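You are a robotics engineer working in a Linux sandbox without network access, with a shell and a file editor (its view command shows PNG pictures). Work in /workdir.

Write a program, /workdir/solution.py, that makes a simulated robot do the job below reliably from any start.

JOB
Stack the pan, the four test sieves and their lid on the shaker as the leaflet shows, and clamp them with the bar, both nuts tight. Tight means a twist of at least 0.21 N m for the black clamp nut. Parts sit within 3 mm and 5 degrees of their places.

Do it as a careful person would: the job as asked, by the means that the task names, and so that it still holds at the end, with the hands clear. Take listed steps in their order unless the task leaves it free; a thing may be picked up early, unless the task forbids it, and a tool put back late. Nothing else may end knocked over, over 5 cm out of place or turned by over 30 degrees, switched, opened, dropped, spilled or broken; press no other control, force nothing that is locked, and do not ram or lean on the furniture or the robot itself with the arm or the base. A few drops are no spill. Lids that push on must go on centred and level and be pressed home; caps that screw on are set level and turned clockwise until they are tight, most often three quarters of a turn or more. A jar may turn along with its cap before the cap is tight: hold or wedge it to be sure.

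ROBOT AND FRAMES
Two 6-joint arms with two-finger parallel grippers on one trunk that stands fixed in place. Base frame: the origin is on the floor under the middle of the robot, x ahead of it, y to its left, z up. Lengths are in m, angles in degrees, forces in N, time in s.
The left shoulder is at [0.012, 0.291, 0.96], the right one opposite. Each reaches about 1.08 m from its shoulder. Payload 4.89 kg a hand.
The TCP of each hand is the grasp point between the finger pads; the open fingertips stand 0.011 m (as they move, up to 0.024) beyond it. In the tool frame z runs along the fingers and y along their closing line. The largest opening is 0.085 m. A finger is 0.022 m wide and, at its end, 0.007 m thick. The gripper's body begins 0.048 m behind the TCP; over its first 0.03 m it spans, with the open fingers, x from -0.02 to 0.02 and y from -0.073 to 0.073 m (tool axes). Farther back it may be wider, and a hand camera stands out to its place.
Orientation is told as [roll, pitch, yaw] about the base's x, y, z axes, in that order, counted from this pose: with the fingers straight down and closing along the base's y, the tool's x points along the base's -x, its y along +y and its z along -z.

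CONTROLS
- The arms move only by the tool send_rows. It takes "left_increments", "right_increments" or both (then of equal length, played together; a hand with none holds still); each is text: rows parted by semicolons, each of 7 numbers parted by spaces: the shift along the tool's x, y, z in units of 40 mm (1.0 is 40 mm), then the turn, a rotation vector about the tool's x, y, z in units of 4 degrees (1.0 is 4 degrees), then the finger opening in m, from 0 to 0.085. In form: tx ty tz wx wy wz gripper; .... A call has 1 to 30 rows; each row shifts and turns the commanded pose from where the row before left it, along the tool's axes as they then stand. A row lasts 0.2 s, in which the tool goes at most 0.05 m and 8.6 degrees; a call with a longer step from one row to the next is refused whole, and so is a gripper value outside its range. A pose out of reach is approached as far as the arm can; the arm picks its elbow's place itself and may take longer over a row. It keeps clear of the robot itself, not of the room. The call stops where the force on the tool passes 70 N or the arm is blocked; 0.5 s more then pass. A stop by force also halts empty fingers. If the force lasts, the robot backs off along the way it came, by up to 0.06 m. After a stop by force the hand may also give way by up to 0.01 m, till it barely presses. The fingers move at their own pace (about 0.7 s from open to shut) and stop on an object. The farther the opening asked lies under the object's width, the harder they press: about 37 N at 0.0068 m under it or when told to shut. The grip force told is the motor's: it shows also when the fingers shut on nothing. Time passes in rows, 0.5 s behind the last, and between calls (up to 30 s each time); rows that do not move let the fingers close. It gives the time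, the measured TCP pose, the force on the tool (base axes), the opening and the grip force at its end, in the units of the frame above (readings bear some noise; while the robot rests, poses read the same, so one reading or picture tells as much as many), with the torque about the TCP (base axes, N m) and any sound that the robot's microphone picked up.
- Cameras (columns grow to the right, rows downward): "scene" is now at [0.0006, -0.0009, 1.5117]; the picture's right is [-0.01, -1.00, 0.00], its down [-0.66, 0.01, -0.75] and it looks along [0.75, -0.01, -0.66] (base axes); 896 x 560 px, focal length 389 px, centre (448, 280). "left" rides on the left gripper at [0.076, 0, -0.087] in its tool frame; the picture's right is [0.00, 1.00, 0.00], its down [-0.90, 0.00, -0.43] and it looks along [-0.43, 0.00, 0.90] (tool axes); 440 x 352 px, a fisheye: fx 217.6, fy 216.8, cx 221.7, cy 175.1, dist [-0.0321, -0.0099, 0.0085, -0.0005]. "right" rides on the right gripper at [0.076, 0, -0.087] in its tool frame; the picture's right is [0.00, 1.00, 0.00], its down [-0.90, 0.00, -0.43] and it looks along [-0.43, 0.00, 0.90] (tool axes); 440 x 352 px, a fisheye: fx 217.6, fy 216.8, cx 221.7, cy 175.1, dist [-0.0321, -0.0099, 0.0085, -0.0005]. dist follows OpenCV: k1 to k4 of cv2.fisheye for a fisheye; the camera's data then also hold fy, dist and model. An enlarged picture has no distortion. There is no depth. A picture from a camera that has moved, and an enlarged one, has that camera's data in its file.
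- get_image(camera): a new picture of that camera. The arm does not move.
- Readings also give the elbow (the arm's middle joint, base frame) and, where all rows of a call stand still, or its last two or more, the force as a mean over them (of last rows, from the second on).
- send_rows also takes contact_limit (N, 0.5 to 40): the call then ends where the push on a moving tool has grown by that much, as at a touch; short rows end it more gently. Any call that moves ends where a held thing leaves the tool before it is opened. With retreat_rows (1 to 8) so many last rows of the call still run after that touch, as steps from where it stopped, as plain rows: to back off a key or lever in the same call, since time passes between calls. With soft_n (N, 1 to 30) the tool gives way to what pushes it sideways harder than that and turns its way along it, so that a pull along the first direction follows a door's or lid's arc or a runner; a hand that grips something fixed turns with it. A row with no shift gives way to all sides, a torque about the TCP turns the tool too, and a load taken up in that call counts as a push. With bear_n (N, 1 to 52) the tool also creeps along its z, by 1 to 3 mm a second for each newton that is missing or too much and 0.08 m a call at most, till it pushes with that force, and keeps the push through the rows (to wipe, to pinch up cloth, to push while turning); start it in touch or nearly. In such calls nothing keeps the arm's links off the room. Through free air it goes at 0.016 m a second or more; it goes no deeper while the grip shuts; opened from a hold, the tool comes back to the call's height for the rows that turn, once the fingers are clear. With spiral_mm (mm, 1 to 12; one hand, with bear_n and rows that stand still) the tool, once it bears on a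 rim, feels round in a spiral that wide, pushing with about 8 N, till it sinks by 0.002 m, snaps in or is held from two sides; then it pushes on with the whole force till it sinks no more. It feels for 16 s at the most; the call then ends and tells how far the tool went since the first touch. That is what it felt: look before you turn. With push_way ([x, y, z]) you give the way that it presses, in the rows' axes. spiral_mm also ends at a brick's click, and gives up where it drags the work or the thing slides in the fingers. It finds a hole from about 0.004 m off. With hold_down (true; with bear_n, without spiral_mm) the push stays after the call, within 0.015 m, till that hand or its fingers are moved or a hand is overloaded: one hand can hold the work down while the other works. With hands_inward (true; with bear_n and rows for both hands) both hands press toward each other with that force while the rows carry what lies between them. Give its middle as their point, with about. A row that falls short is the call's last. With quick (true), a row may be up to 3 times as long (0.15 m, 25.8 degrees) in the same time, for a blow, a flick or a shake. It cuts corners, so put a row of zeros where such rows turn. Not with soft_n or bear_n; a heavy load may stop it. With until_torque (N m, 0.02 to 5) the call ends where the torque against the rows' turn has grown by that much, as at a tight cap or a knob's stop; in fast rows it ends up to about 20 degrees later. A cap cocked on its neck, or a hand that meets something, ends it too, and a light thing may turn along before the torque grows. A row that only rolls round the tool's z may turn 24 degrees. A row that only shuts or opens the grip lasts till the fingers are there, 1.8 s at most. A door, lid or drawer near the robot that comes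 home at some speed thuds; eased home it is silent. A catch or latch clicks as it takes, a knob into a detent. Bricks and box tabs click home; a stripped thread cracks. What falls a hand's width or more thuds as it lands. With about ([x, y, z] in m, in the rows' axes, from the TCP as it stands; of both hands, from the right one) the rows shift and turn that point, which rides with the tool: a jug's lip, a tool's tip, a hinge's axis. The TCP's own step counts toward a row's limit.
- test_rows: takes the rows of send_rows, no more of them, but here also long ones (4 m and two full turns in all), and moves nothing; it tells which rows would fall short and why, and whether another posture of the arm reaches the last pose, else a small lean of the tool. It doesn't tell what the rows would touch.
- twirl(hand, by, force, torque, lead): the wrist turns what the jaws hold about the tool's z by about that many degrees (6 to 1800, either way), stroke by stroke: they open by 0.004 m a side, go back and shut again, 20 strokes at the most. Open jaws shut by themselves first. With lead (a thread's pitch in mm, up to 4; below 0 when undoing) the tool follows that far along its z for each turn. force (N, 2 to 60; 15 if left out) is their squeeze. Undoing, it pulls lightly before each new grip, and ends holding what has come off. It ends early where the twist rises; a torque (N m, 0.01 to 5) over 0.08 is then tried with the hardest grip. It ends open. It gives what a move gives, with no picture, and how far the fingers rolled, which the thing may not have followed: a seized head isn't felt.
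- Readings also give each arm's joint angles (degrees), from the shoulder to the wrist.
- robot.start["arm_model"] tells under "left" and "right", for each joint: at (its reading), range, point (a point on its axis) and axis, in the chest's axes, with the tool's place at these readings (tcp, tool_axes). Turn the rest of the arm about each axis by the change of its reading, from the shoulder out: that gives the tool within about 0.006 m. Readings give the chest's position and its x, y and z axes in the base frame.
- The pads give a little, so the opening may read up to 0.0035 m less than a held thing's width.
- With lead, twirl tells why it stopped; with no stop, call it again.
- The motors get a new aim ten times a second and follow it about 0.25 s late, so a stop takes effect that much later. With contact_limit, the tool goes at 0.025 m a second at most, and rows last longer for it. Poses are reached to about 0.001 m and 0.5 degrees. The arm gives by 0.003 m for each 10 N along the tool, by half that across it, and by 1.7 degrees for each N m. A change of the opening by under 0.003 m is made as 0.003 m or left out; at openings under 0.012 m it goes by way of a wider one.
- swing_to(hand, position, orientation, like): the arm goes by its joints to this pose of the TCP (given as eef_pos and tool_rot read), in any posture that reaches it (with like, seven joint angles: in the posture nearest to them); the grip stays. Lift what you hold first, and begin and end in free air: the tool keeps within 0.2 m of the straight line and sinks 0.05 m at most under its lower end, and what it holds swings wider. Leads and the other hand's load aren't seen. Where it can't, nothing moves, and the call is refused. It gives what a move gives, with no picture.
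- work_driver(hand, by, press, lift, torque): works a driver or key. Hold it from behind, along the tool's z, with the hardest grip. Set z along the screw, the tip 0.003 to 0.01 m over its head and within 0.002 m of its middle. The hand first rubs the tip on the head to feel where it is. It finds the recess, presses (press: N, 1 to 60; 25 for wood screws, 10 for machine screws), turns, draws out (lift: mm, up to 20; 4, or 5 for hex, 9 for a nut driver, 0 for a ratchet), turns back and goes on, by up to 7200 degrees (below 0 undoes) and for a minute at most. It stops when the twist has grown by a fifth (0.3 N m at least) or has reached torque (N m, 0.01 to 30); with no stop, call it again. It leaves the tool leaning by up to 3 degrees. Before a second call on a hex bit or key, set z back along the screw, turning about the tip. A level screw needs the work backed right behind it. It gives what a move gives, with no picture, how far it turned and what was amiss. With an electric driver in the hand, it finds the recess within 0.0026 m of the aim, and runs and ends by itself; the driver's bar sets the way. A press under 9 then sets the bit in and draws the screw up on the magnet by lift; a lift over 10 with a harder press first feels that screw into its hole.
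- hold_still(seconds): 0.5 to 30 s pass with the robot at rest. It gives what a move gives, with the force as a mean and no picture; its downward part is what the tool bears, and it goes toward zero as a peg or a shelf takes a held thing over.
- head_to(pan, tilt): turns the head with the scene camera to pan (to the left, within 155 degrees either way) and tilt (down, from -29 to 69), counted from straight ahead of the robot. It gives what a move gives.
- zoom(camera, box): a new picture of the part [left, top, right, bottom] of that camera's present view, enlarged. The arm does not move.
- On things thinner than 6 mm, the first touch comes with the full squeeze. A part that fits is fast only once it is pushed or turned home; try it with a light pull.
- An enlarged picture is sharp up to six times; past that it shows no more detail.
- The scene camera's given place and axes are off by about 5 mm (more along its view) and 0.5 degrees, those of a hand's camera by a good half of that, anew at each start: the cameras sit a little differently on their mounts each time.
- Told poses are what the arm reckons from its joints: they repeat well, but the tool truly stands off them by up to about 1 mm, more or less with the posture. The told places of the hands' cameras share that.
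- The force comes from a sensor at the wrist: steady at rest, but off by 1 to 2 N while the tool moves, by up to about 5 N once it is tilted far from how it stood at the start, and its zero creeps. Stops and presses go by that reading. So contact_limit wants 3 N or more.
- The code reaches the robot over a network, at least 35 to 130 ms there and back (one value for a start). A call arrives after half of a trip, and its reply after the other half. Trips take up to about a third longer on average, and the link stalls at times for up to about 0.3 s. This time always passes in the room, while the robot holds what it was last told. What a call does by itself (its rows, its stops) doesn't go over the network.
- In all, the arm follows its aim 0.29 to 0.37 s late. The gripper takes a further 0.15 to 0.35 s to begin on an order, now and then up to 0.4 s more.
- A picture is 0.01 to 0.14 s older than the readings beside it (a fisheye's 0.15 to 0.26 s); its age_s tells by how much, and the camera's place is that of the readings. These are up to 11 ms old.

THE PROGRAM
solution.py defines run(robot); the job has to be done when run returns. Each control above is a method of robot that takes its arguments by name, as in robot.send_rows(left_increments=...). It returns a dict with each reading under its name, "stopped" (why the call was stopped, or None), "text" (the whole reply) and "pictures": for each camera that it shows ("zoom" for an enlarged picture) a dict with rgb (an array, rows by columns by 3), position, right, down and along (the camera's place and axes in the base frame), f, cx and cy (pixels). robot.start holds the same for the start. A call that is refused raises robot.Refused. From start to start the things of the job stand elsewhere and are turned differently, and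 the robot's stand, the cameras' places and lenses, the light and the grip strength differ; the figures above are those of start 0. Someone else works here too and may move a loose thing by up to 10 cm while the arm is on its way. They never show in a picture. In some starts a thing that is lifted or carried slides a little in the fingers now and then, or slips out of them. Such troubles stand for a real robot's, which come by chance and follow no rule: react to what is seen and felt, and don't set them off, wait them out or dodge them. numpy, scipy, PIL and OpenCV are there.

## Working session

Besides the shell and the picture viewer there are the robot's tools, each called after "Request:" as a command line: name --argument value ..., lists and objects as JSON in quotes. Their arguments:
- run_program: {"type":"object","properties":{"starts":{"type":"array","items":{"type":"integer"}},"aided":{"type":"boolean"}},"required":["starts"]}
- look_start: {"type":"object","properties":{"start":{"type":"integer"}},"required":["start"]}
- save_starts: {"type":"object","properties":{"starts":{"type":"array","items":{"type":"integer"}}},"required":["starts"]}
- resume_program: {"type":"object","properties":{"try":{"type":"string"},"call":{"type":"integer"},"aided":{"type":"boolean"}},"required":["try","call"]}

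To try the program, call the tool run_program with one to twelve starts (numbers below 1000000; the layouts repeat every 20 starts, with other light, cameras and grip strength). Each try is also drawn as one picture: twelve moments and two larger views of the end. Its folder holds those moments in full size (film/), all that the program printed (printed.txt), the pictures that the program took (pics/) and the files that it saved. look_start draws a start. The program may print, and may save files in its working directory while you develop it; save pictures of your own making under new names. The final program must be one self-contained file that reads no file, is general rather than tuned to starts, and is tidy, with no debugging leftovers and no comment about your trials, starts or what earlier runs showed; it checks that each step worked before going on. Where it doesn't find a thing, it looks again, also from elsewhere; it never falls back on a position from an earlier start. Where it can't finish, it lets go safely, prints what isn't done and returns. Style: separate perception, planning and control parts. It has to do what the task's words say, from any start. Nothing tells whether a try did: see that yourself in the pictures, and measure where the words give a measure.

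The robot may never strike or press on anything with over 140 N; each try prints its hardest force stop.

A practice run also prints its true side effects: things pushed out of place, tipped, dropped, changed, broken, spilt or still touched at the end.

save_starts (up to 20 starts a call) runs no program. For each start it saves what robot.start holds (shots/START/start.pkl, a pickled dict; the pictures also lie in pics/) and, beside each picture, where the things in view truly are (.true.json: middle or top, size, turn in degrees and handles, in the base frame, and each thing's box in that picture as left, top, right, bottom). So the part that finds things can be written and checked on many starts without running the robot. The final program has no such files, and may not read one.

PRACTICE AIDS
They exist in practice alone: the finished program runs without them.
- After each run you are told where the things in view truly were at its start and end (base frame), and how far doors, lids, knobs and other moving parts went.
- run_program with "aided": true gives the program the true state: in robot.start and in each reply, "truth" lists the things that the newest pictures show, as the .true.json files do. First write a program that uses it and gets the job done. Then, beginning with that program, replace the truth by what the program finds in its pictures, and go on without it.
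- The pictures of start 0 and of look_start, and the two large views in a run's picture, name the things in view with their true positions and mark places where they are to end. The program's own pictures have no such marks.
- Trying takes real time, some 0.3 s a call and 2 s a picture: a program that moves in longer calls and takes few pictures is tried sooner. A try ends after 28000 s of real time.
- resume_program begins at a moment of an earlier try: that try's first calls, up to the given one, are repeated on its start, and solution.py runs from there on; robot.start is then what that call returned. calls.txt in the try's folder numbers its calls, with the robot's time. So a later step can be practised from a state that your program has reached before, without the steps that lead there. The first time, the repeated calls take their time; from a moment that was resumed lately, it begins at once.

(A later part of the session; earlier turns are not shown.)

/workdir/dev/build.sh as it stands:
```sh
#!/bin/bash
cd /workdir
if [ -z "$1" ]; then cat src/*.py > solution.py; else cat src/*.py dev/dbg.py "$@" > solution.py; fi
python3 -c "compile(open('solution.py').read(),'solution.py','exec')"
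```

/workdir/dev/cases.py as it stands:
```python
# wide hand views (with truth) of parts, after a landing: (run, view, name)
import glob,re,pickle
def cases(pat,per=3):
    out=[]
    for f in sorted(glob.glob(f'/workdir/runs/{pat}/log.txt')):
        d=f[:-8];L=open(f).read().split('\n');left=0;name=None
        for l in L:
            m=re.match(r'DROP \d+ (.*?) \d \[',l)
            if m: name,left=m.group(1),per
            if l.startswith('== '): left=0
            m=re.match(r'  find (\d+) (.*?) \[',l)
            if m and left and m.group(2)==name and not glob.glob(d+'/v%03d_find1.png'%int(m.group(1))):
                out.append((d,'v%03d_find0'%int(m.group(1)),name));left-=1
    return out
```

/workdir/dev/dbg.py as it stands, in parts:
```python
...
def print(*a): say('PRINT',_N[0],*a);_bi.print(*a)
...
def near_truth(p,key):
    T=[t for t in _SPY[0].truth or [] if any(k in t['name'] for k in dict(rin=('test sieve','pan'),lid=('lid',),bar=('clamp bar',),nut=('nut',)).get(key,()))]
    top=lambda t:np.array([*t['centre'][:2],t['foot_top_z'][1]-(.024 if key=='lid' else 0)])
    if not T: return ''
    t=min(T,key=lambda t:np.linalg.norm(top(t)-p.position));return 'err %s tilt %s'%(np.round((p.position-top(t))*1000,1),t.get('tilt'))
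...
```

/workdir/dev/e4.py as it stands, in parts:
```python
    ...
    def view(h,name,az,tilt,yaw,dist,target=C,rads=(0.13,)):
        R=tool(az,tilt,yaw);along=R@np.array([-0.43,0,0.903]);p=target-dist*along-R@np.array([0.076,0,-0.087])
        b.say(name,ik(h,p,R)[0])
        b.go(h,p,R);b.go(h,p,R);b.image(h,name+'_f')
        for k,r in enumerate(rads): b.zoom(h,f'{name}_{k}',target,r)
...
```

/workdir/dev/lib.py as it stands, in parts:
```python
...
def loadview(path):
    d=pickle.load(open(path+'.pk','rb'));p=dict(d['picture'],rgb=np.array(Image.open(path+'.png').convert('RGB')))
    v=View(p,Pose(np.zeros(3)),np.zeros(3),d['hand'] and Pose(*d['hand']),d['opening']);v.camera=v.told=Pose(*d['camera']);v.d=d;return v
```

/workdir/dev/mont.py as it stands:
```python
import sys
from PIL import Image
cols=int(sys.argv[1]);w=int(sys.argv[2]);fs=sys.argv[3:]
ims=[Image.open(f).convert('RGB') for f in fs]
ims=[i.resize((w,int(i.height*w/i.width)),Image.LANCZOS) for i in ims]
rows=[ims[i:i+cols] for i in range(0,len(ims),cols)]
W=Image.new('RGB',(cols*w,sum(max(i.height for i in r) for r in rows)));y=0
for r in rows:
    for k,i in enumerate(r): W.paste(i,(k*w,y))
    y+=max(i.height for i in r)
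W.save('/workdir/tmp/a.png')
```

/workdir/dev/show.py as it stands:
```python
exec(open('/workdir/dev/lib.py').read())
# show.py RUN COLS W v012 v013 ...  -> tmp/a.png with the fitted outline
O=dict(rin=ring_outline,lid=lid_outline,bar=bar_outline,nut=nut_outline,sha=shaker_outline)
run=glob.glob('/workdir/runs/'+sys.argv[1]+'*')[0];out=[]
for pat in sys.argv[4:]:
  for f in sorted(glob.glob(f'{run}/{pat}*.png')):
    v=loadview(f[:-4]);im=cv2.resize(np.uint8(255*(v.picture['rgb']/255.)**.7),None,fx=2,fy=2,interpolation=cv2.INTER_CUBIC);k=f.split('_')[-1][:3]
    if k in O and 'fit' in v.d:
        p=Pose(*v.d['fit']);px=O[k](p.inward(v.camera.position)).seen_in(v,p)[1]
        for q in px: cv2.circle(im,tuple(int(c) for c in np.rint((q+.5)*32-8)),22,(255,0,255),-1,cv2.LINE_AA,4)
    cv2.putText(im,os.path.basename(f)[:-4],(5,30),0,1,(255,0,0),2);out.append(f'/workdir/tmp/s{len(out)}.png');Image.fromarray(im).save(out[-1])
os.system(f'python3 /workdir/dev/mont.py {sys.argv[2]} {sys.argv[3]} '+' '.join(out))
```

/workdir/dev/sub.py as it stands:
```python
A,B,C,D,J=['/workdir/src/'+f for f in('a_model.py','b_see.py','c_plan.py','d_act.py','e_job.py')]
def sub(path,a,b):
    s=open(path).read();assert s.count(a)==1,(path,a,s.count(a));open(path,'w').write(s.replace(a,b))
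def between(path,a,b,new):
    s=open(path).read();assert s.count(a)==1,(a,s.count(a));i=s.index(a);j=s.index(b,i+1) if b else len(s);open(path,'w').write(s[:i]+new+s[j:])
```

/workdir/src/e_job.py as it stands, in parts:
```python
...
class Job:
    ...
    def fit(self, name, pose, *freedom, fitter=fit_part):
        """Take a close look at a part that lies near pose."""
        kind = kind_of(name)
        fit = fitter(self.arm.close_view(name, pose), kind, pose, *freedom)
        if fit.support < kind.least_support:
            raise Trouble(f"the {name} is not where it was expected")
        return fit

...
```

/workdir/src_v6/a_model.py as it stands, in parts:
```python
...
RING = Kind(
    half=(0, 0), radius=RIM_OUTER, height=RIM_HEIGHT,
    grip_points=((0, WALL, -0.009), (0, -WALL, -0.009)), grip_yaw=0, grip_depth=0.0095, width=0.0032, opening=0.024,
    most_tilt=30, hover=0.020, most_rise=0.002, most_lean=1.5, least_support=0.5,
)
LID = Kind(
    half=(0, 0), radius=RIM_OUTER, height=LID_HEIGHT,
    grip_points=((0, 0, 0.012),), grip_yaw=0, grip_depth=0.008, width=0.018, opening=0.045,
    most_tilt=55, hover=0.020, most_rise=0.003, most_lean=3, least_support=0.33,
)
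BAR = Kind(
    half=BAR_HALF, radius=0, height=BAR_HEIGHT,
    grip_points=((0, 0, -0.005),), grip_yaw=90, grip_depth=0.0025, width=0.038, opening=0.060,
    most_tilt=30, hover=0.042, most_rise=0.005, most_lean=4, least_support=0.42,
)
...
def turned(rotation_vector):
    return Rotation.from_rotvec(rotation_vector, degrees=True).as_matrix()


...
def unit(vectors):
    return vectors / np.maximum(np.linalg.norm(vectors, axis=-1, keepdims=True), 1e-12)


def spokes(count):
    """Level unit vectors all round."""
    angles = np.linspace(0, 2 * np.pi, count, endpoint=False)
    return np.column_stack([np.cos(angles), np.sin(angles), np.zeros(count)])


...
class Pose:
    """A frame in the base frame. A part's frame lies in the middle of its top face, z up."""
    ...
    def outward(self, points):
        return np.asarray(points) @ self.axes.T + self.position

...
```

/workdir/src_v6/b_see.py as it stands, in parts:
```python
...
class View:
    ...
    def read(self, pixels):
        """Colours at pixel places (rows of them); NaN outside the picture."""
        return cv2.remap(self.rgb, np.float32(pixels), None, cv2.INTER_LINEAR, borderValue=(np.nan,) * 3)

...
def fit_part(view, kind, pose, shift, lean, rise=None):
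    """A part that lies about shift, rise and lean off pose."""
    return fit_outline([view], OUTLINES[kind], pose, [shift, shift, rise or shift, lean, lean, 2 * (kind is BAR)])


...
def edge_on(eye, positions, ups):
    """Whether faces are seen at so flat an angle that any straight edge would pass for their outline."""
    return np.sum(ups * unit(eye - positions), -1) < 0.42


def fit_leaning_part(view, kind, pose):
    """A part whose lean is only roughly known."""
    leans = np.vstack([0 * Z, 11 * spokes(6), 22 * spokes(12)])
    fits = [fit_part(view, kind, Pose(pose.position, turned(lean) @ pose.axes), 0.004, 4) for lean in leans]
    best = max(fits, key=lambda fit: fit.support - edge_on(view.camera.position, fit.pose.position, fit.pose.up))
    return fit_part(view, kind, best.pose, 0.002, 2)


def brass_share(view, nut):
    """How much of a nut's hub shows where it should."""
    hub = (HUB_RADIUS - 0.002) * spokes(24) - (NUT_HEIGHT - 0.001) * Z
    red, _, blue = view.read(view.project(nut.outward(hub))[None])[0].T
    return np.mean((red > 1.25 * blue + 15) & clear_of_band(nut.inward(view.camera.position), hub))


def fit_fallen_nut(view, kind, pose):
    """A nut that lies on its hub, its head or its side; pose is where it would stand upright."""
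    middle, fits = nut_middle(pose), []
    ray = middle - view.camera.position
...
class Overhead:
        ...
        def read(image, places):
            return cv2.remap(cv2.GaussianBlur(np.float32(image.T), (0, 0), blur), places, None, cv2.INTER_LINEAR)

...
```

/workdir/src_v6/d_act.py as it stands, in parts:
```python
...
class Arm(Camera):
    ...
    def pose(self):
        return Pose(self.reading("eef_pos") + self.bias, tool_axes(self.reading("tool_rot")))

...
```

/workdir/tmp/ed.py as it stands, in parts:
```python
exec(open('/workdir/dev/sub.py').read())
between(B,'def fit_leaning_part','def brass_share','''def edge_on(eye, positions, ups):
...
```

```bash
cd /workdir; for s in 106 100 107 108; do echo == $s; grep -E "DROP|LANDED|PRINT" runs/044_start$s/log.txt | grep -v "; trying again$" | cut -c1-120 | paste - - | cut -c1-200;  done; echo; awk '/DROP [0-9]+ yellow/,0' runs/044_start106/log.txt | grep -vE "^   aim|^ #" | cut -c1-170 | head -50
```

```text
== 106
DROP 40 pan 3 [ 0.7273 -0.097   0.8414]	LANDED 46 pan [0.758, -0.117, 0.767] tilt 15 [0.733, 0.802]
DROP 62 pan 4 [ 0.7308 -0.0499  0.8747]	LANDED 68 pan [0.693, -0.092, 0.768] tilt 15 [0.738, 0.797]
DROP 111 blue 6 [0.8418 0.3136 0.8519]	LANDED 116 blue [0.886, 0.285, 0.785] tilt 17 [0.748, 0.822]
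DROP 130 blue 4 [0.7869 0.2089 0.876 ]	LANDED 135 blue [0.816, 0.264, 0.774] tilt 25 [0.734, 0.815]
DROP 180 green 5 [ 0.8111 -0.2292  0.8554]	LANDED 185 green [0.852, -0.243, 0.756] tilt 0 [0.74, 0.772]
DROP 197 green 7 [ 0.7491 -0.0855  0.8795]	LANDED 202 green [0.799, -0.117, 0.756] tilt 0 [0.74, 0.772]
DROP 234 yellow 7 [0.7099 0.2683 0.8822]	LANDED 239 yellow [0.754, 0.235, 0.756] tilt 0 [0.74, 0.772]
DROP 251 yellow 6 [0.7307 0.1538 0.9214]	LANDED 256 yellow [0.625, 0.203, 0.756] tilt 180 [0.74, 0.772]
PRINT 359 Giving up: 8 attempts have failed	PRINT 360 the yellow is not in place; the red is not in place; the lid is not in place; the bar is not in place; the nut
== 100
DROP 40 pan 2 [ 0.7013 -0.1833  0.8542]	LANDED 45 pan [0.739, -0.177, 0.756] tilt 0 [0.74, 0.772]
DROP 58 pan 5 [ 0.7282 -0.0466  0.8532]	LANDED 64 pan [0.776, -0.069, 0.781] tilt 35 [0.724, 0.837]
DROP 215 blue 2 [0.9125 0.4739 0.8313]	LANDED 220 blue [0.96, 0.479, 0.756] tilt 0 [0.74, 0.772]
DROP 232 blue 2 [0.8878 0.4296 0.8319]	LANDED 237 blue [0.934, 0.443, 0.756] tilt 0 [0.74, 0.772]
DROP 272 green 7 [ 0.7552 -0.1769  0.8696]	LANDED 277 green [0.795, -0.199, 0.756] tilt 0 [0.74, 0.772]
DROP 290 green 3 [ 0.6901 -0.1707  0.8609]	LANDED 296 green [0.72, -0.187, 0.756] tilt 0 [0.74, 0.772]
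DROP 331 yellow 5 [0.6969 0.2305 0.8757]	LANDED 336 yellow [0.734, 0.211, 0.756] tilt 0 [0.74, 0.772]
DROP 348 yellow 5 [0.7146 0.1607 0.9175]	LANDED 353 yellow [0.737, 0.159, 0.768] tilt 16 [0.735, 0.802]
DROP 408 red 3 [0.822  0.3206 0.8637]	LANDED 413 red [0.839, 0.31, 0.756] tilt 0 [0.74, 0.772]
DROP 425 red 5 [0.7494 0.3016 0.9088]	LANDED 430 red [0.804, 0.227, 0.765] tilt 11 [0.738, 0.791]
DROP 465 lid 3 [ 0.9625 -0.1695  0.9117]	LANDED 470 lid [0.963, -0.159, 0.757] tilt 0 [0.74, 0.774]
DROP 482 lid 6 [ 0.9144 -0.1616  0.9778]	LANDED 487 lid [0.922, -0.156, 0.757] tilt 0 [0.74, 0.774]
PRINT 508 the bar is not in place; the nut left is not in place; the nut right is not in place; the nut left is not tigh	
== 107
DROP 40 pan 3 [ 0.7436 -0.0877  0.8607]	LANDED 46 pan [0.782, -0.143, 0.756] tilt 0 [0.74, 0.772]
DROP 59 pan 5 [ 0.7476 -0.0425  0.8533]	LANDED 64 pan [0.76, -0.076, 0.777] tilt 29 [0.735, 0.819]
DROP 113 blue 2 [0.8528 0.3952 0.833 ]	LANDED 118 blue [0.902, 0.402, 0.756] tilt 0 [0.74, 0.772]
DROP 130 blue 6 [0.793  0.2612 0.8554]	LANDED 135 blue [0.853, 0.293, 0.785] tilt 19 [0.747, 0.823]
DROP 182 green 7 [ 0.7089 -0.1616  0.8826]	LANDED 187 green [0.75, -0.168, 0.756] tilt 0 [0.74, 0.772]
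DROP 200 green 6 [ 0.7333 -0.0719  0.8929]	LANDED 206 green [0.774, -0.063, 0.781] tilt 36 [0.724, 0.837]
DROP 274 yellow 6 [0.718  0.247  0.8808]	LANDED 279 yellow [0.755, 0.242, 0.763] tilt 8 [0.736, 0.789]
DROP 294 yellow 6 [0.7382 0.1816 0.9253]	LANDED 299 yellow [0.739, 0.164, 0.773] tilt 8 [0.748, 0.799]
DROP 332 red 3 [0.7963 0.2751 0.8603]	LANDED 337 red [0.832, 0.256, 0.756] tilt 0 [0.74, 0.772]
DROP 349 red 5 [0.7403 0.2457 0.9115]	LANDED 354 red [0.777, 0.264, 0.763] tilt 9 [0.738, 0.788]
DROP 389 lid 4 [ 1.0318 -0.1698  0.9317]	LANDED 394 lid [1.023, -0.142, 0.757] tilt 0 [0.74, 0.774]
DROP 406 lid 5 [ 0.9785 -0.1469  0.9557]	LANDED 411 lid [0.982, -0.138, 0.757] tilt 0 [0.74, 0.774]
PRINT 435 the bar is not in place; the nut left is not in place; the nut right is not in place; the nut left is not tigh	
== 108
DROP 40 pan 4 [ 0.7001 -0.0999  0.8601]	LANDED 46 pan [0.725, -0.129, 0.756] tilt 0 [0.74, 0.772]
DROP 59 pan 5 [ 0.7193 -0.0734  0.8666]	LANDED 65 pan [0.738, -0.077, 0.768] tilt 15 [0.735, 0.8]
DROP 100 blue 4 [0.8212 0.32   0.8447]	LANDED 105 blue [0.876, 0.321, 0.774] tilt 25 [0.735, 0.814]
DROP 120 blue 4 [0.7896 0.2622 0.8577]	LANDED 125 blue [0.804, 0.215, 0.775] tilt 25 [0.729, 0.82]
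DROP 160 green 5 [ 0.7111 -0.2653  0.8446]	LANDED 165 green [0.756, -0.267, 0.756] tilt 0 [0.74, 0.772]
DROP 177 green 6 [ 0.7293 -0.1271  0.8717]	LANDED 182 green [0.77, -0.127, 0.756] tilt 0 [0.74, 0.772]
DROP 214 yellow 5 [0.7165 0.3314 0.8656]	LANDED 219 yellow [0.743, 0.282, 0.756] tilt 0 [0.74, 0.772]
DROP 231 yellow 3 [0.7092 0.2606 0.8721]	LANDED 236 yellow [0.759, 0.251, 0.756] tilt 0 [0.74, 0.772]
DROP 270 red 4 [0.7562 0.2485 0.8792]	LANDED 275 red [0.793, 0.221, 0.756] tilt 0 [0.74, 0.772]
DROP 287 red 7 [0.7321 0.1795 0.933 ]	LANDED 292 red [0.762, 0.146, 0.778] tilt 31 [0.729, 0.827]
DROP 330 lid 6 [ 0.9063 -0.1445  0.9787]	LANDED 335 lid [0.908, -0.14, 0.757] tilt 0 [0.74, 0.774]
DROP 347 lid 3 [ 0.9012 -0.1406  0.923 ]	LANDED 352 lid [0.905, -0.14, 0.757] tilt 0 [0.74, 0.774]
PRINT 373 the bar is not in place; the nut left is not in place; the nut right is not in place; the nut left is not tigh	

DROP 234 yellow 7 [0.7099 0.2683 0.8822]
PRINT 234 ; trying again
  find 239 yellow [0.7512 0.2358 0.7714] -0 like 1.14
LANDED 239 yellow [0.754, 0.235, 0.756] tilt 0 [0.74, 0.772]
  leanfit 240 rin at [0.7539 0.2356 0.7721] d [ 2.7 -0.1  0.7] lean 0.1 sup 0.87 err [-0.1  0.6  0.1] tilt 0
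PLAN yellow left cost 0.76 tool [ 0.  5. 90.] [ 0.  5. 90.]
  fit 242 rin at [0.875  0.0486 0.8762] d [ 0.4 -0.4 -0. ] [0. 0. 0.] lean 0.1 sup 0.77 err [-0.  -0.4  0.2] tilt 0
  find 244 yellow [0.7529 0.2346 0.7714] -0 like 1.09
  fit 245 rin at [0.7542 0.235  0.7722] d [1.3 0.3 0.8] [0. 0. 0.] lean 0.0 sup 0.78 err [ 0.2 -0.   0.2] tilt 0
  held 250 rin at [0.7535 0.2346 0.8175] d [-0.4 -0.2  0.5] [ 0.1  0.2 -0. ] lean 0.4 sup 0.82 err [ 0.5 -0.4  0.5] tilt 0
DROP 251 yellow 6 [0.7307 0.1538 0.9214]
PRINT 251 ; trying again
  find 256 yellow [0.6264 0.2032 0.7714] -0 like 0.38
LANDED 256 yellow [0.625, 0.203, 0.756] tilt 180 [0.74, 0.772]
  leaning 257 yellow [0.7564 0.0474 0.7988] lean 52 like 0.43
  find 261 bar [0.7225 0.0175 0.7624] 12 like 1.09
  find 261 yellow [0.613  0.199  0.7714] -0 like 0.99
  find 261 red [0.8785 0.2785 0.7714] -0 like 1.51
  find 261 lid [ 0.9535 -0.1805  0.7494] -0 like 0.99
  find 261 nut left [ 0.709  -0.044   0.7564] -0 like 0.62
  find 261 nut right [ 0.709  -0.044   0.7564] -0 like 0.62
  find 263 yellow [0.6195 0.2055 0.7714] -0 like 0.98
  leanfit 264 rin at [0.6229 0.207  0.7708] d [ 3.4  1.5 -0.6] lean 27.0 sup 0.49 err [-2.1  4.  -1.2] tilt 180
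  leaning 265 yellow [0.6194 0.2055 0.7709] lean 1 like 0.81
  leanfit 266 rin at [0.622  0.2029 0.771 ] d [ 2.7 -2.6  0.1] lean 23.8 sup 0.50 err [-3.  -0.1 -1. ] tilt 180
  find 268 yellow [0.621  0.207  0.7714] -0 like 0.53
  leanfit 269 rin at [0.6241 0.2049 0.7664] d [ 3.1 -2.1 -5. ] lean 0.1 sup 0.57 err [-0.9  1.9 -5.6] tilt 180
PLAN yellow left cost 0.76 tool [  0.  -5. -45.] [  0.  -5. -45.]
  fit 271 rin at [0.8759 0.0502 0.8758] d [ 1.   1.6 -0.4] [-0.3  0.1 -0. ] lean 0.3 sup 0.76 err [ 0.9  1.2 -0.2] tilt 0
  find 273 yellow [0.6216 0.2054 0.7714] -0 like 0.79
  fit 274 rin at [0.6203 0.206  0.7712] d [-1.3  0.6 -0.2] [0. 0. 0.] lean 0.0 sup 0.44 err [-4.7  3.  -0.8] tilt 180
PRINT 274 the yellow is not where it was expected; trying again
  find 278 yellow [0.6186 0.2054 0.7714] -0 like 0.95
  leanfit 279 rin at [0.6219 0.2067 0.7676] d [ 3.2  1.3 -3.8] lean 14.6 sup 0.49 err [-3.1  3.7 -4.4] tilt 180
  leaning 280 yellow [0.6193 0.2059 0.7724] lean 2 like 0.73
  leanfit 281 rin at [0.621  0.2091 0.765 ] d [ 1.7  3.2 -7.4] lean 23.8 sup 0.48 err [-4.   6.1 -7. ] tilt 180
  find 285 bar [0.7225 0.0175 0.7624] 12 like 1.09
  find 285 yellow [0.613  0.199  0.7714] -0 like 1.00
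  find 285 red [0.877  0.2785 0.7714] -0 like 1.51
  find 285 lid [ 0.9535 -0.1805  0.7494] -0 like 1.00
  find 285 nut left [ 0.709  -0.044   0.7564] -0 like 0.60
  find 285 nut right [ 0.709  -0.044   0.7564] -0 like 0.60
  find 287 yellow [0.6195 0.2055 0.7714] -0 like 0.98
  leanfit 288 rin at [0.6218 0.207  0.7698] d [ 2.3  1.5 -1.6] lean 26.1 sup 0.49 err [-3.2  4.  -2.2] tilt 180
  leaning 289 yellow [0.6192 0.2056 0.7715] lean 2 like 0.77
  leanfit 290 rin at [0.616  0.2069 0.7687] d [-3.2  1.3 -2.8] lean 12.9 sup 0.48 err [-9.   3.9 -3.3] tilt 180
  find 292 yellow [0.621  0.207  0.7714] -0 like 0.53
  leanfit 293 rin at [0.624  0.205  0.7664] d [ 3. -2. -5.] lean 0.1 sup 0.57 err [-1.   2.  -5.6] tilt 180
PLAN yellow left cost 0.76 tool [ 0. -5. 53.] [ 0. -5. 53.]
  fit 295 rin at [0.8743 0.049  0.8761] d [-1.6 -1.2  0.3] [ 0.4 -0.1  0. ] lean 0.1 sup 0.75 err [-0.7 -0.   0.1] tilt 0
```

```bash
cd /workdir; awk '/DROP [0-9]+ pan/,/DROP [0-9]+ blue/' runs/044_start100/log.txt | grep -vE "^   aim|^ #" | cut -c1-170 | head -70
```

```text
DROP 40 pan 2 [ 0.7013 -0.1833  0.8542]
PRINT 40 ; trying again
  find 45 pan [ 0.7346 -0.1792  0.7715] -0 like 0.99
LANDED 45 pan [0.739, -0.177, 0.756] tilt 0 [0.74, 0.772]
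  leanfit 46 rin at [ 0.7372 -0.1787  0.7726] d [2.6 0.5 1.1] lean 0.3 sup 0.86 err [-1.8 -1.7  0.6] tilt 0
PLAN pan left cost 0.76 tool [-0. -5. 68.] [-0. -5. 68.]
  fit 49 sha at [0.8737 0.0479 0.7922] d [-0.7 -0.4  0.2] [0. 0. 0.] lean 0.0 sup 0.82 
  find 51 pan [ 0.7362 -0.1797  0.7715] -0 like 0.89
  fit 52 rin at [ 0.7372 -0.1787  0.7724] d [1.  1.  0.9] [0. 0. 0.] lean 0.0 sup 0.84 err [-1.8 -1.7  0.4] tilt 0
  held 57 rin at [ 0.7371 -0.1796  0.8168] d [ 0.5 -1.6 -0.6] [ 0.2 -0.1  0. ] lean 0.2 sup 0.79 err [-0.9 -1.6 -0.2] tilt 0
DROP 58 pan 5 [ 0.7282 -0.0466  0.8532]
PRINT 58 ; trying again
  find 64 pan [ 0.7915 -0.0723  0.7715] -0 like 0.69
LANDED 64 pan [0.776, -0.069, 0.781] tilt 35 [0.724, 0.837]
  leanfit 65 rin at [ 0.7827 -0.0732  0.7755] d [-8.8 -0.9  4. ] lean 21.6 sup 0.37 err [  6.7  -4.2 -61.5] tilt 35
  leaning 66 pan [ 0.7522 -0.0802  0.8126] lean 42 like 0.88
  leanfit 67 rin at [ 0.7547 -0.0807  0.8121] d [ 2.5 -0.5 -0.5] lean 38.4 sup 0.44 err [-21.3 -11.7 -24.9] tilt 35
  find 71 bar [0.694  0.0565 0.7625] -18 like 0.99
  find 71 blue [0.9325 0.436  0.7715] -0 like 1.39
  find 71 green [ 0.8455 -0.338   0.7715] -0 like 1.43
  find 71 yellow [0.6895 0.298  0.7715] -0 like 1.54
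  find 71 red [0.919  0.301  0.7715] -0 like 1.53
  find 71 lid [ 0.994  -0.1685  0.7495] -0 like 1.01
  find 71 pan [ 0.742  -0.071   0.7715] -0 like 0.56
  find 71 nut left [0.793  0.2605 0.7565] -0 like 1.09
  find 71 nut right [ 0.655  -0.092   0.7565] -0 like 1.08
  find 73 pan [ 0.771  -0.075   0.7715] -0 like 0.73
  leanfit 74 rin at [ 0.7736 -0.0735  0.7781] d [2.6 1.5 6.6] lean 16.9 sup 0.44 err [ -2.4  -4.5 -58.9] tilt 35
  leaning 75 pan [ 0.7408 -0.0801  0.8162] lean 43 like 0.88
  leanfit 76 rin at [ 0.7407 -0.0817  0.8183] d [-0.1 -1.6  2.1] lean 46.4 sup 0.42 err [-35.3 -12.7 -18.7] tilt 35
  find 78 pan [ 0.753  -0.0885  0.7715] -0 like 0.40
  leaning 79 pan [ 0.7359 -0.1076  0.8141] lean 68 like 0.64
  find 81 pan [ 0.775  -0.0825  0.7715] -0 like 0.40
  leaning 82 pan [ 0.7756 -0.1053  0.8217] lean 54 like 0.67
  find 85 pan [0.6435 0.147  0.7715] -0 like 0.23
  leaning 86 pan [0.6738 0.304  0.7843] lean 13 like 0.91
  leanfit 87 rin at [0.6841 0.3004 0.7797] d [10.3 -3.7 -4.7] lean 6.9 sup 0.55 err [-10.9  -1.6   7.7] tilt 0
  find 89 pan [0.9985 0.063  0.7715] -0 like 0.23
  leaning 90 pan [0.9167 0.3001 0.7843] lean 17 like 0.74
  leanfit 91 rin at [0.9199 0.3021 0.7774] d [ 3.1  2.  -6.9] lean 6.0 sup 0.60 err [-7.1 -2.9  5.4] tilt 0
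  find 94 pan [ 0.642  -0.535   0.7715] -0 like 0.28
  leaning 95 pan [ 0.7914 -0.3494  0.8113] lean 8 like 0.46
  find 97 pan [ 1.1035 -0.6355  0.7715] -0 like 0.22
  leaning 98 pan [ 0.8456 -0.3463  0.7845] lean 12 like 0.94
  leanfit 99 rin at [ 0.8484 -0.3414  0.7734] d [  2.8   4.9 -11.1] lean 0.3 sup 0.76 err [-0.6 -2.4  1.4] tilt 0
  find 102 pan [0.645  0.625  0.7715] -0 like 0.26
  leaning 103 pan [0.6719 0.328  0.7843] lean 4 like 0.63
  find 105 pan [0.829  0.28   0.7715] -0 like 0.16
  leaning 106 pan [0.9227 0.4499 0.7863] lean 21 like 0.86
  leanfit 107 rin at [0.933  0.4422 0.7787] d [10.2 -7.7 -7.6] lean 6.8 sup 0.59 err [-10.    1.2   6.7] tilt 0
PRINT 107 the pan is nowhere to be seen; trying again
  find 111 pan [ 0.7665 -0.055   0.7715] -0 like 0.39
  leaning 112 pan [ 0.7623 -0.0459  0.8119] lean 33 like 0.75
  leanfit 113 rin at [ 0.7654 -0.0506  0.8148] d [ 3.1 -4.7  2.9] lean 29.8 sup 0.46 err [-10.6  18.4 -22.2] tilt 35
  find 117 bar [0.694  0.0565 0.7625] -18 like 0.99
  find 117 blue [0.9325 0.436  0.7715] -0 like 1.38
  find 117 green [ 0.8455 -0.338   0.7715] -0 like 1.43
  find 117 yellow [0.6895 0.298  0.7715] -0 like 1.54
  find 117 red [0.919  0.301  0.7715] -0 like 1.53
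  find 117 lid [ 0.994  -0.1685  0.7495] -0 like 1.01
  find 117 pan [ 0.742  -0.071   0.7715] -0 like 0.56
  find 117 nut left [0.793  0.2605 0.7565] -0 like 1.09
  find 117 nut right [ 0.655  -0.092   0.7565] -0 like 1.08
  find 119 pan [ 0.771  -0.0735  0.7715] -0 like 0.71
  leanfit 120 rin at [ 0.7746 -0.0727  0.7753] d [3.6 0.8 3.9] lean 15.3 sup 0.44 err [ -1.4  -3.7 -61.7] tilt 35
  leaning 121 pan [ 0.7403 -0.0801  0.8173] lean 43 like 0.93
  leanfit 122 rin at [ 0.7413 -0.0803  0.8188] d [ 1.  -0.2  1.4] lean 42.3 sup 0.42 err [-34.7 -11.3 -18.2] tilt 35
  find 125 pan [0.9985 0.0645 0.7715] -0 like 0.24
  leaning 126 pan [0.9169 0.3007 0.7844] lean 18 like 0.80
  leanfit 127 rin at [0.927  0.3034 0.773 ] d [ 10.1   2.7 -11.4] lean 0.1 sup 0.84 err [ 0.  -1.6  1. ] tilt 0
```

```bash
cd /workdir; cat dev/lean.py; cat dev/lib.py; python3 dev/show.py 044_start100 3 420 v067_rin0 v076_rin0 v113_rin0 v122_rin0 v065_rin0 v074_rin0 2>&1 | tail -3
```

```text
exec(open('/workdir/dev/lib.py').read());sys.path.insert(0,'/workdir/dev')
from cases import cases
KEY=dict(bar='clamp bar',nut='nut')
ims=[]
for d,vn,name in cases(sys.argv[1],int(sys.argv[2])):
    v=loadview(f'{d}/{vn}');k=kind_of(name)
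    T=[t for t in v.d['truth'] if KEY.get(name.split()[0],name) in t['name']]
    h=.74+k.height+REST_HEIGHT*(k is BAR);c=v.camera;mid=c.position+c.axes[:,2]*(h-c.position[2])/c.axes[2,2]
    if not T: continue
    t=min(T,key=lambda t:np.linalg.norm(t['centre']-mid))
    if len(sys.argv)>3 and t['tilt']==0 and abs(t['foot_top_z'][0]-(h-k.height))<.002: continue
    o=Overhead([v],mid[:2],(.22,.22));t0=time.time();p,l=o.find_leaning(name,.74,[Solid(Pose(0*Z),(0,0),0,0)]);t0=time.time()-t0
    f,lf=o.find(name,h)
    up=.007 if k is LID else -k.height/2
    print(d[-7:],vn[:4],name,'true tilt',t['tilt'],'off %.0f'%(1000*np.linalg.norm((t['centre']-mid)[:2])),'| lean %.0f like %.2f (flat %.2f) err'%(p.lean,l,lf),np.round((p.outward(up*Z)-t['centre'])*1000),'%.1fs'%t0)
    z=glob.glob(f'{d}/v{int(vn[1:4])+1:03d}_[rlbn]*0.pk')
    if z:
        zv=loadview(z[0][:-3]);t0=time.time();r=fit_leaning_part(zv,k,p);t0=time.time()-t0;ff=fit_part(zv,k,f,.0025,0,.001)
        print('      zoom lean %.1f sup %.2f (flat %.2f) err'%(r.pose.lean,r.support,ff.support),np.round((r.pose.outward(up*Z)-t['centre'])*1000,1),'%.1fs'%t0)
    im=cv2.resize(v.picture['rgb'],None,fx=3,fy=3,interpolation=cv2.INTER_CUBIC)
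    px=v.project(p.outward(OUTLINES[k](p.inward(c.position)).table[::2,:3]))*3+1
    for q in px: cv2.circle(im,tuple(int(round(x)) for x in q),1,(255,0,255),-1)
    m=(v.project(np.array(t['centre']))*3).astype(int);im=cv2.copyMakeBorder(im,200,200,200,200,0)[m[1]:m[1]+400,m[0]:m[0]+400]
    if im.shape[:2]==(400,400): ims.append(cv2.putText(im.copy(),d[-3:]+vn[:4],(5,20),0,.7,(0,255,0),2))
ims=ims[:24]
while len(ims)%6: ims.append(0*ims[0])
Image.fromarray(np.vstack([np.hstack(ims[i:i+6]) for i in range(0,len(ims),6)])).resize((1500,250*len(ims)//6),Image.LANCZOS).save('/workdir/tmp/a.png')
import glob,pickle,json,sys,os,time
from PIL import Image
exec(''.join(open(f).read() for f in sorted(glob.glob('/workdir/src/*.py'))))
np.set_printoptions(precision=4,suppress=True,linewidth=200)
def loadview(path):
    d=pickle.load(open(path+'.pk','rb'));p=dict(d['picture'],rgb=np.array(Image.open(path+'.png').convert('RGB')))
    v=View(p,Pose(np.zeros(3)),np.zeros(3),d['hand'] and Pose(*d['hand']),d['opening']);v.camera=v.told=Pose(*d['camera']);v.d=d;return v
```

View /workdir/tmp/a.png

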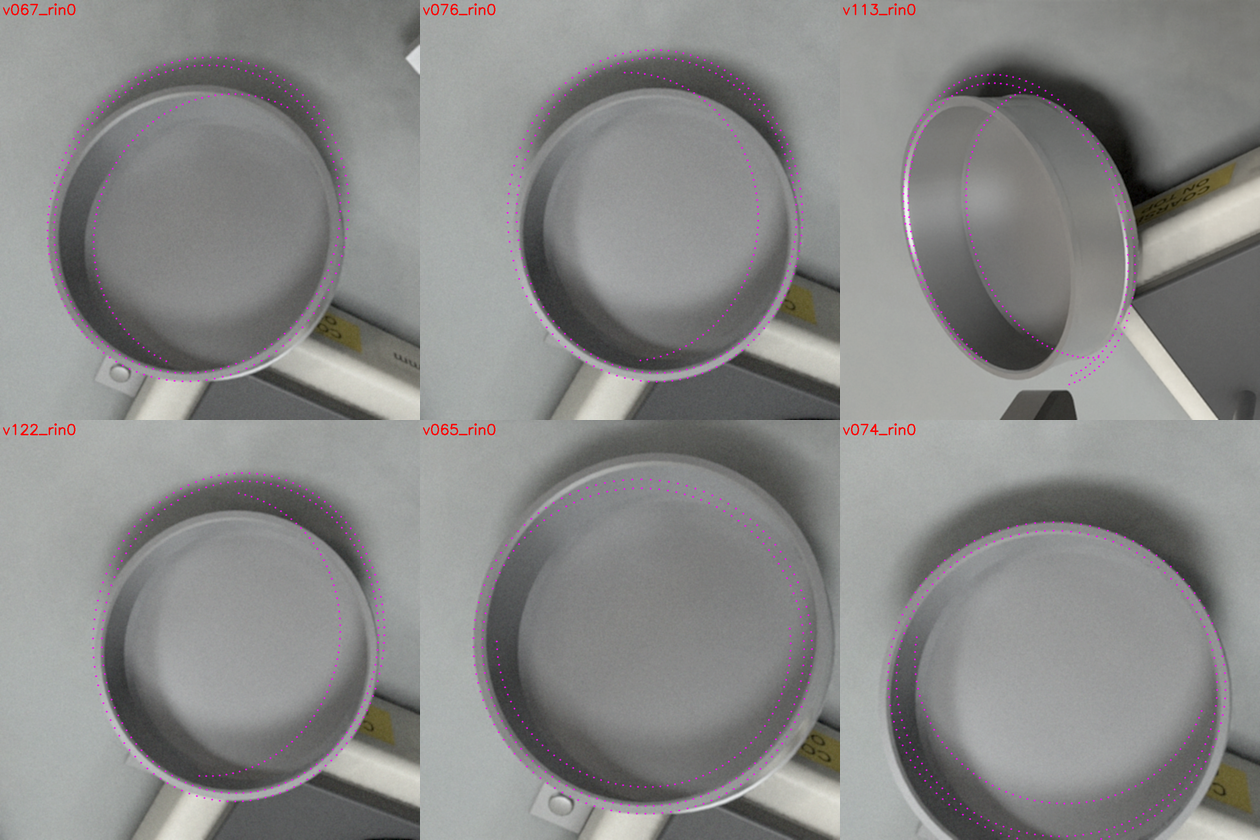

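```bash
cd /workdir; cat > dev/lean2.py <<'E'
exec(open('/workdir/dev/lib.py').read())
import re
from multiprocessing import Pool
cv2.setNumThreads(1)
cs=[]
for d in sorted(glob.glob('/workdir/runs/0[34]*_start*')):
    if not os.path.exists(d+'/log.txt'): continue
    for m in re.finditer(r'leanfit (\d+) (rin|lid|bar) at',open(d+'/log.txt').read()):
        f=f'{d}/v{int(m[1]):03d}_{m[2]}0'
        if os.path.exists(f+'.pk'): cs.append((f,m[2]))
def new(view,kind,pose):
    def merit(fit): return fit.support-edge_on(view.camera.position,fit.pose.position,fit.pose.up)
    leans=np.vstack([0*Z,11*spokes(6),22*spokes(12)])
    best=max((fit_part(view,kind,Pose(pose.position,turned(lean)@pose.axes),0.004,4) for lean in leans),key=merit)
    rng=np.random.default_rng(0);ray=unit(pose.position-view.camera.position)
    for _ in range(N):
        start=Pose(best.pose.position+ray*rng.normal()*.02,turned(rng.normal(size=3)*[10,10,0])@best.pose.axes)
        best=max(best,fit_part(view,kind,start,.004,4),key=merit)
    return fit_part(view,kind,best.pose,.002,2)
N=int(sys.argv[1])
def one(c):
    f,k=c;v=loadview(f);kind=dict(rin=RING,lid=LID,bar=BAR)[k];start=Pose(*v.d['start'])
    T=[t for t in v.d['truth'] or [] if any(s in t['name'] for s in dict(rin=('test sieve','pan'),lid=('lid',),bar=('clamp bar',))[k])]
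    if not T: return
    t=min(T,key=lambda t:np.linalg.norm(t['centre']-start.position))
    up=.007 if kind is LID else -kind.height/2
    if t['tilt']==0 and np.linalg.norm(t['centre']-start.position)<.05 and hash(f)%4: return
    out=[]
    for fn in (fit_leaning_part,new):
        t0=time.time();r=fn(v,kind,start);out.append((r.support,1000*np.linalg.norm(r.pose.outward(up*Z)-t['centre']),r.pose.lean,time.time()-t0))
    return f[14:],t['tilt'],1000*np.linalg.norm(t['centre']-start.position),kind.least_support,out
R=[r for r in Pool(os.cpu_count()).map(one,cs) if r]
for i,nm in enumerate(('old','new')):
    good=lambda r:r[4][i][1]<5 and min(abs(r[4][i][2]-r[1]),abs(180-r[4][i][2]-r[1]))<4
    ok=lambda r:r[4][i][0]>=r[3]
    print(nm,len(R),'good',sum(good(r) and ok(r) for r in R),'false accept',sum(ok(r) and not good(r) for r in R),'reject',sum(not ok(r) for r in R),'t %.1f'%np.mean([r[4][i][3] for r in R]))
for r in R:
    a,b=r[4]
    if abs(a[0]-b[0])>.04 or (b[1]>5 and b[0]>=r[3]): print(r[0],r[1],'%.0f'%r[2],'old %.2f %.0fmm %.0f'%a[:3],'| new %.2f %.0fmm %.0f'%b[:3])
E
nproc; OMP_NUM_THREADS=1 OPENBLAS_NUM_THREADS=1 python3 dev/lean2.py 30
```

```text
2
Still running in the background as job /tmp/bash_jobs.1000/0a7281389cc7 (pid 9963).
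```

```bash
cd /workdir; J=/tmp/bash_jobs.1000/0a7281389cc7; cat $J/rc 2>/dev/null; cat $J/stdout; cat $J/stderr | tail -5; ps aux | grep lean2 | head -4
```

```text
0
2
old 163 good 76 false accept 41 reject 46 t 2.4
new 163 good 118 false accept 33 reject 12 t 5.8
040_start107/v195_bar0 24 61 old 0.57 60mm 23 | new 0.57 50mm 26
040_start107/v204_bar0 24 63 old 0.54 64mm 24 | new 0.54 64mm 24
040_start107/v213_bar0 24 57 old 0.60 46mm 3 | new 0.61 42mm 10
040_start107/v222_bar0 24 52 old 0.59 44mm 0 | new 0.60 42mm 3
040_start107/v231_bar0 24 53 old 0.58 45mm 5 | new 0.59 55mm 11
042_start100/v046_rin0 35 18 old 0.35 29mm 19 | new 0.50 6mm 24
042_start100/v049_rin0 35 40 old 0.39 20mm 35 | new 0.62 3mm 36
042_start100/v056_rin0 35 12 old 0.44 18mm 17 | new 0.68 3mm 36
042_start100/v059_rin0 35 51 old 0.46 33mm 40 | new 0.68 3mm 36
042_start100/v098_rin0 0 36 old 0.59 11mm 7 | new 0.84 3mm 0
042_start100/v105_rin0 35 39 old 0.47 30mm 30 | new 0.67 2mm 35
042_start100/v112_rin0 35 12 old 0.44 19mm 16 | new 0.68 3mm 36
042_start103/v101_rin0 24 14 old 0.51 23mm 26 | new 0.65 1mm 25
042_start103/v276_lid0 29 40 old 0.41 11mm 30 | new 0.55 3mm 29
042_start103/v292_lid0 29 36 old 0.42 37mm 28 | new 0.60 2mm 29
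042_start103/v295_lid0 29 50 old 0.42 48mm 30 | new 0.61 2mm 29
042_start103/v314_lid0 29 329 old 0.27 326mm 25 | new 0.36 387mm 9
042_start103/v355_lid0 29 36 old 0.47 26mm 28 | new 0.59 2mm 30
042_start103/v358_lid0 29 42 old 0.44 36mm 28 | new 0.61 2mm 29
042_start103/v405_lid0 29 34 old 0.42 3mm 28 | new 0.55 2mm 29
042_start103/v417_lid0 29 36 old 0.46 36mm 28 | new 0.60 2mm 29
042_start103/v420_lid0 29 47 old 0.39 49mm 27 | new 0.60 3mm 29
042_start103/v424_lid0 29 326 old 0.23 321mm 30 | new 0.34 359mm 35
042_start103/v451_lid0 29 535 old 0.15 530mm 30 | new 0.21 539mm 39
042_start103/v468_lid0 29 34 old 0.44 10mm 27 | new 0.54 2mm 29
042_start103/v480_lid0 29 37 old 0.34 26mm 22 | new 0.61 3mm 30
042_start103/v483_lid0 29 47 old 0.44 46mm 29 | new 0.52 14mm 29
042_start103/v487_lid0 29 326 old 0.24 331mm 26 | new 0.35 360mm 31
042_start103/v499_lid0 29 464 old 0.13 461mm 26 | new 0.17 486mm 28
042_start104/v084_rin0 23 7 old 0.52 15mm 20 | new 0.69 1mm 24
043_start102/v084_rin0 21 6 old 0.53 15mm 23 | new 0.70 2mm 21
043_start103/v084_rin0 25 15 old 0.50 24mm 26 | new 0.64 1mm 25
043_start106/v087_rin0 24 11 old 0.56 16mm 25 | new 0.63 1mm 24
043_start106/v098_rin0 24 11 old 0.55 21mm 24 | new 0.67 0mm 24
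043_start106/v109_rin0 24 11 old 0.53 21mm 24 | new 0.66 1mm 24
043_start106/v120_rin0 24 10 old 0.53 15mm 24 | new 0.67 1mm 24
044_start100/v065_rin0 35 18 old 0.37 24mm 22 | new 0.47 7mm 26
044_start100/v067_rin0 35 41 old 0.44 24mm 38 | new 0.64 3mm 36
044_start100/v074_rin0 35 12 old 0.44 18mm 17 | new 0.70 4mm 36
044_start100/v076_rin0 35 51 old 0.42 39mm 46 | new 0.59 6mm 39
044_start100/v113_rin0 35 41 old 0.46 30mm 30 | new 0.68 2mm 35
044_start100/v120_rin0 35 12 old 0.44 21mm 15 | new 0.69 3mm 36
044_start100/v122_rin0 35 52 old 0.42 39mm 42 | new 0.59 5mm 39
044_start100/v136_rin0 0 53 old 0.45 29mm 54 | new 0.64 16mm 56
044_start100/v165_rin0 35 36 old 0.45 33mm 31 | new 0.67 2mm 35
044_start100/v172_rin0 35 12 old 0.43 18mm 17 | new 0.70 4mm 36
044_start100/v354_rin0 16 6 old 0.56 12mm 13 | new 0.70 2mm 16
044_start100/v372_rin0 16 6 old 0.55 12mm 13 | new 0.77 2mm 16
044_start100/v431_rin0 11 11 old 0.56 12mm 12 | new 0.80 3mm 11
044_start106/v143_rin0 25 10 old 0.50 18mm 18 | new 0.74 1mm 24
044_start106/v264_rin0 180 17 old 0.49 10mm 27 | new 0.66 26mm 1
044_start106/v266_rin0 180 16 old 0.50 9mm 24 | new 0.59 39mm 4
044_start106/v269_rin0 180 16 old 0.57 6mm 0 | new 0.71 23mm 0
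044_start106/v279_rin0 180 17 old 0.49 8mm 15 | new 0.68 26mm 1
044_start106/v281_rin0 180 18 old 0.48 12mm 24 | new 0.69 26mm 1
044_start106/v288_rin0 180 17 old 0.49 11mm 26 | new 0.66 26mm 1
044_start106/v290_rin0 180 17 old 0.48 7mm 13 | new 0.60 65mm 15
044_start106/v293_rin0 180 16 old 0.57 6mm 0 | new 0.70 23mm 0
044_start106/v303_rin0 180 16 old 0.48 8mm 15 | new 0.69 25mm 1
044_start106/v305_rin0 180 15 old 0.52 6mm 1 | new 0.67 25mm 1
044_start106/v314_rin0 180 16 old 0.50 9mm 7 | new 0.69 25mm 1
044_start106/v316_rin0 180 15 old 0.52 7mm 1 | new 0.67 25mm 1
044_start106/v326_rin0 180 17 old 0.48 7mm 12 | new 0.59 46mm 6
044_start106/v328_rin0 180 20 old 0.48 11mm 0 | new 0.69 26mm 1
044_start106/v335_rin0 180 17 old 0.48 11mm 23 | new 0.67 26mm 1
044_start106/v337_rin0 180 16 old 0.48 10mm 23 | new 0.54 50mm 36
044_start106/v340_rin0 180 17 old 0.57 6mm 0 | new 0.71 23mm 0
044_start106/v350_rin0 180 16 old 0.47 6mm 2 | new 0.59 39mm 4
044_start106/v352_rin0 180 15 old 0.52 7mm 1 | new 0.69 25mm 1
044_start107/v066_rin0 29 62 old 0.41 48mm 29 | new 0.45 35mm 25
044_start107/v070_rin0 29 13 old 0.36 18mm 29 | new 0.66 3mm 29
044_start107/v079_rin0 29 7 old 0.46 18mm 28 | new 0.73 3mm 29
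044_start107/v137_rin0 19 7 old 0.62 14mm 19 | new 0.69 20mm 19
044_start107/v207_rin0 36 12 old 0.45 25mm 17 | new 0.70 2mm 34
044_start107/v209_rin0 36 3 old 0.54 19mm 35 | new 0.70 2mm 34
044_start107/v224_rin0 36 12 old 0.51 26mm 29 | new 0.77 3mm 35
044_start107/v237_rin0 36 24 old 0.41 37mm 28 | new 0.59 2mm 36
044_start108/v106_rin0 25 11 old 0.57 14mm 25 | new 0.69 2mm 25
044_start108/v126_rin0 25 5 old 0.55 20mm 25 | new 0.80 2mm 25
044_start108/v293_rin0 31 8 old 0.59 26mm 29 | new 0.83 1mm 30
agent     9995  0.0  0.0   4320  2604 ?        S    14:17   0:00 grep lean2
```

```bash
cd /workdir; python3 - <<'E'
exec(open('dev/sub.py').read())
between(B,'def fit_leaning_part(','def brass_share(','''def fit_leaning_part(view, kind, pose):
    """A part whose lean and distance are only roughly known: the best of many starts is shaken and fitted anew."""
    eye, random = view.camera.position, np.random.default_rng(0)

    def fitted(start, lean, farther=0.0):
        position = start.position + farther * unit(start.position - eye)
        return fit_part(view, kind, Pose(position, turned(lean) @ start.axes), 0.004, 4)

    def merit(fit):
        return fit.support - edge_on(eye, fit.pose.position, fit.pose.up)

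    best = max((fitted(pose, lean) for lean in np.vstack([0 * Z, 11 * spokes(6), 22 * spokes(12)])), key=merit)
    for _ in range(30):
        best = max(best, fitted(best.pose, random.normal(size=3) * [10, 10, 0], random.normal(scale=0.02)), key=merit)
    return fit_part(view, kind, best.pose, 0.002, 2)


''')
E
cat > dev/seed3.py <<'E'

SEED=3
E
dev/build.sh dev/drop.py dev/seed3.py
```

```text
(no output)
```

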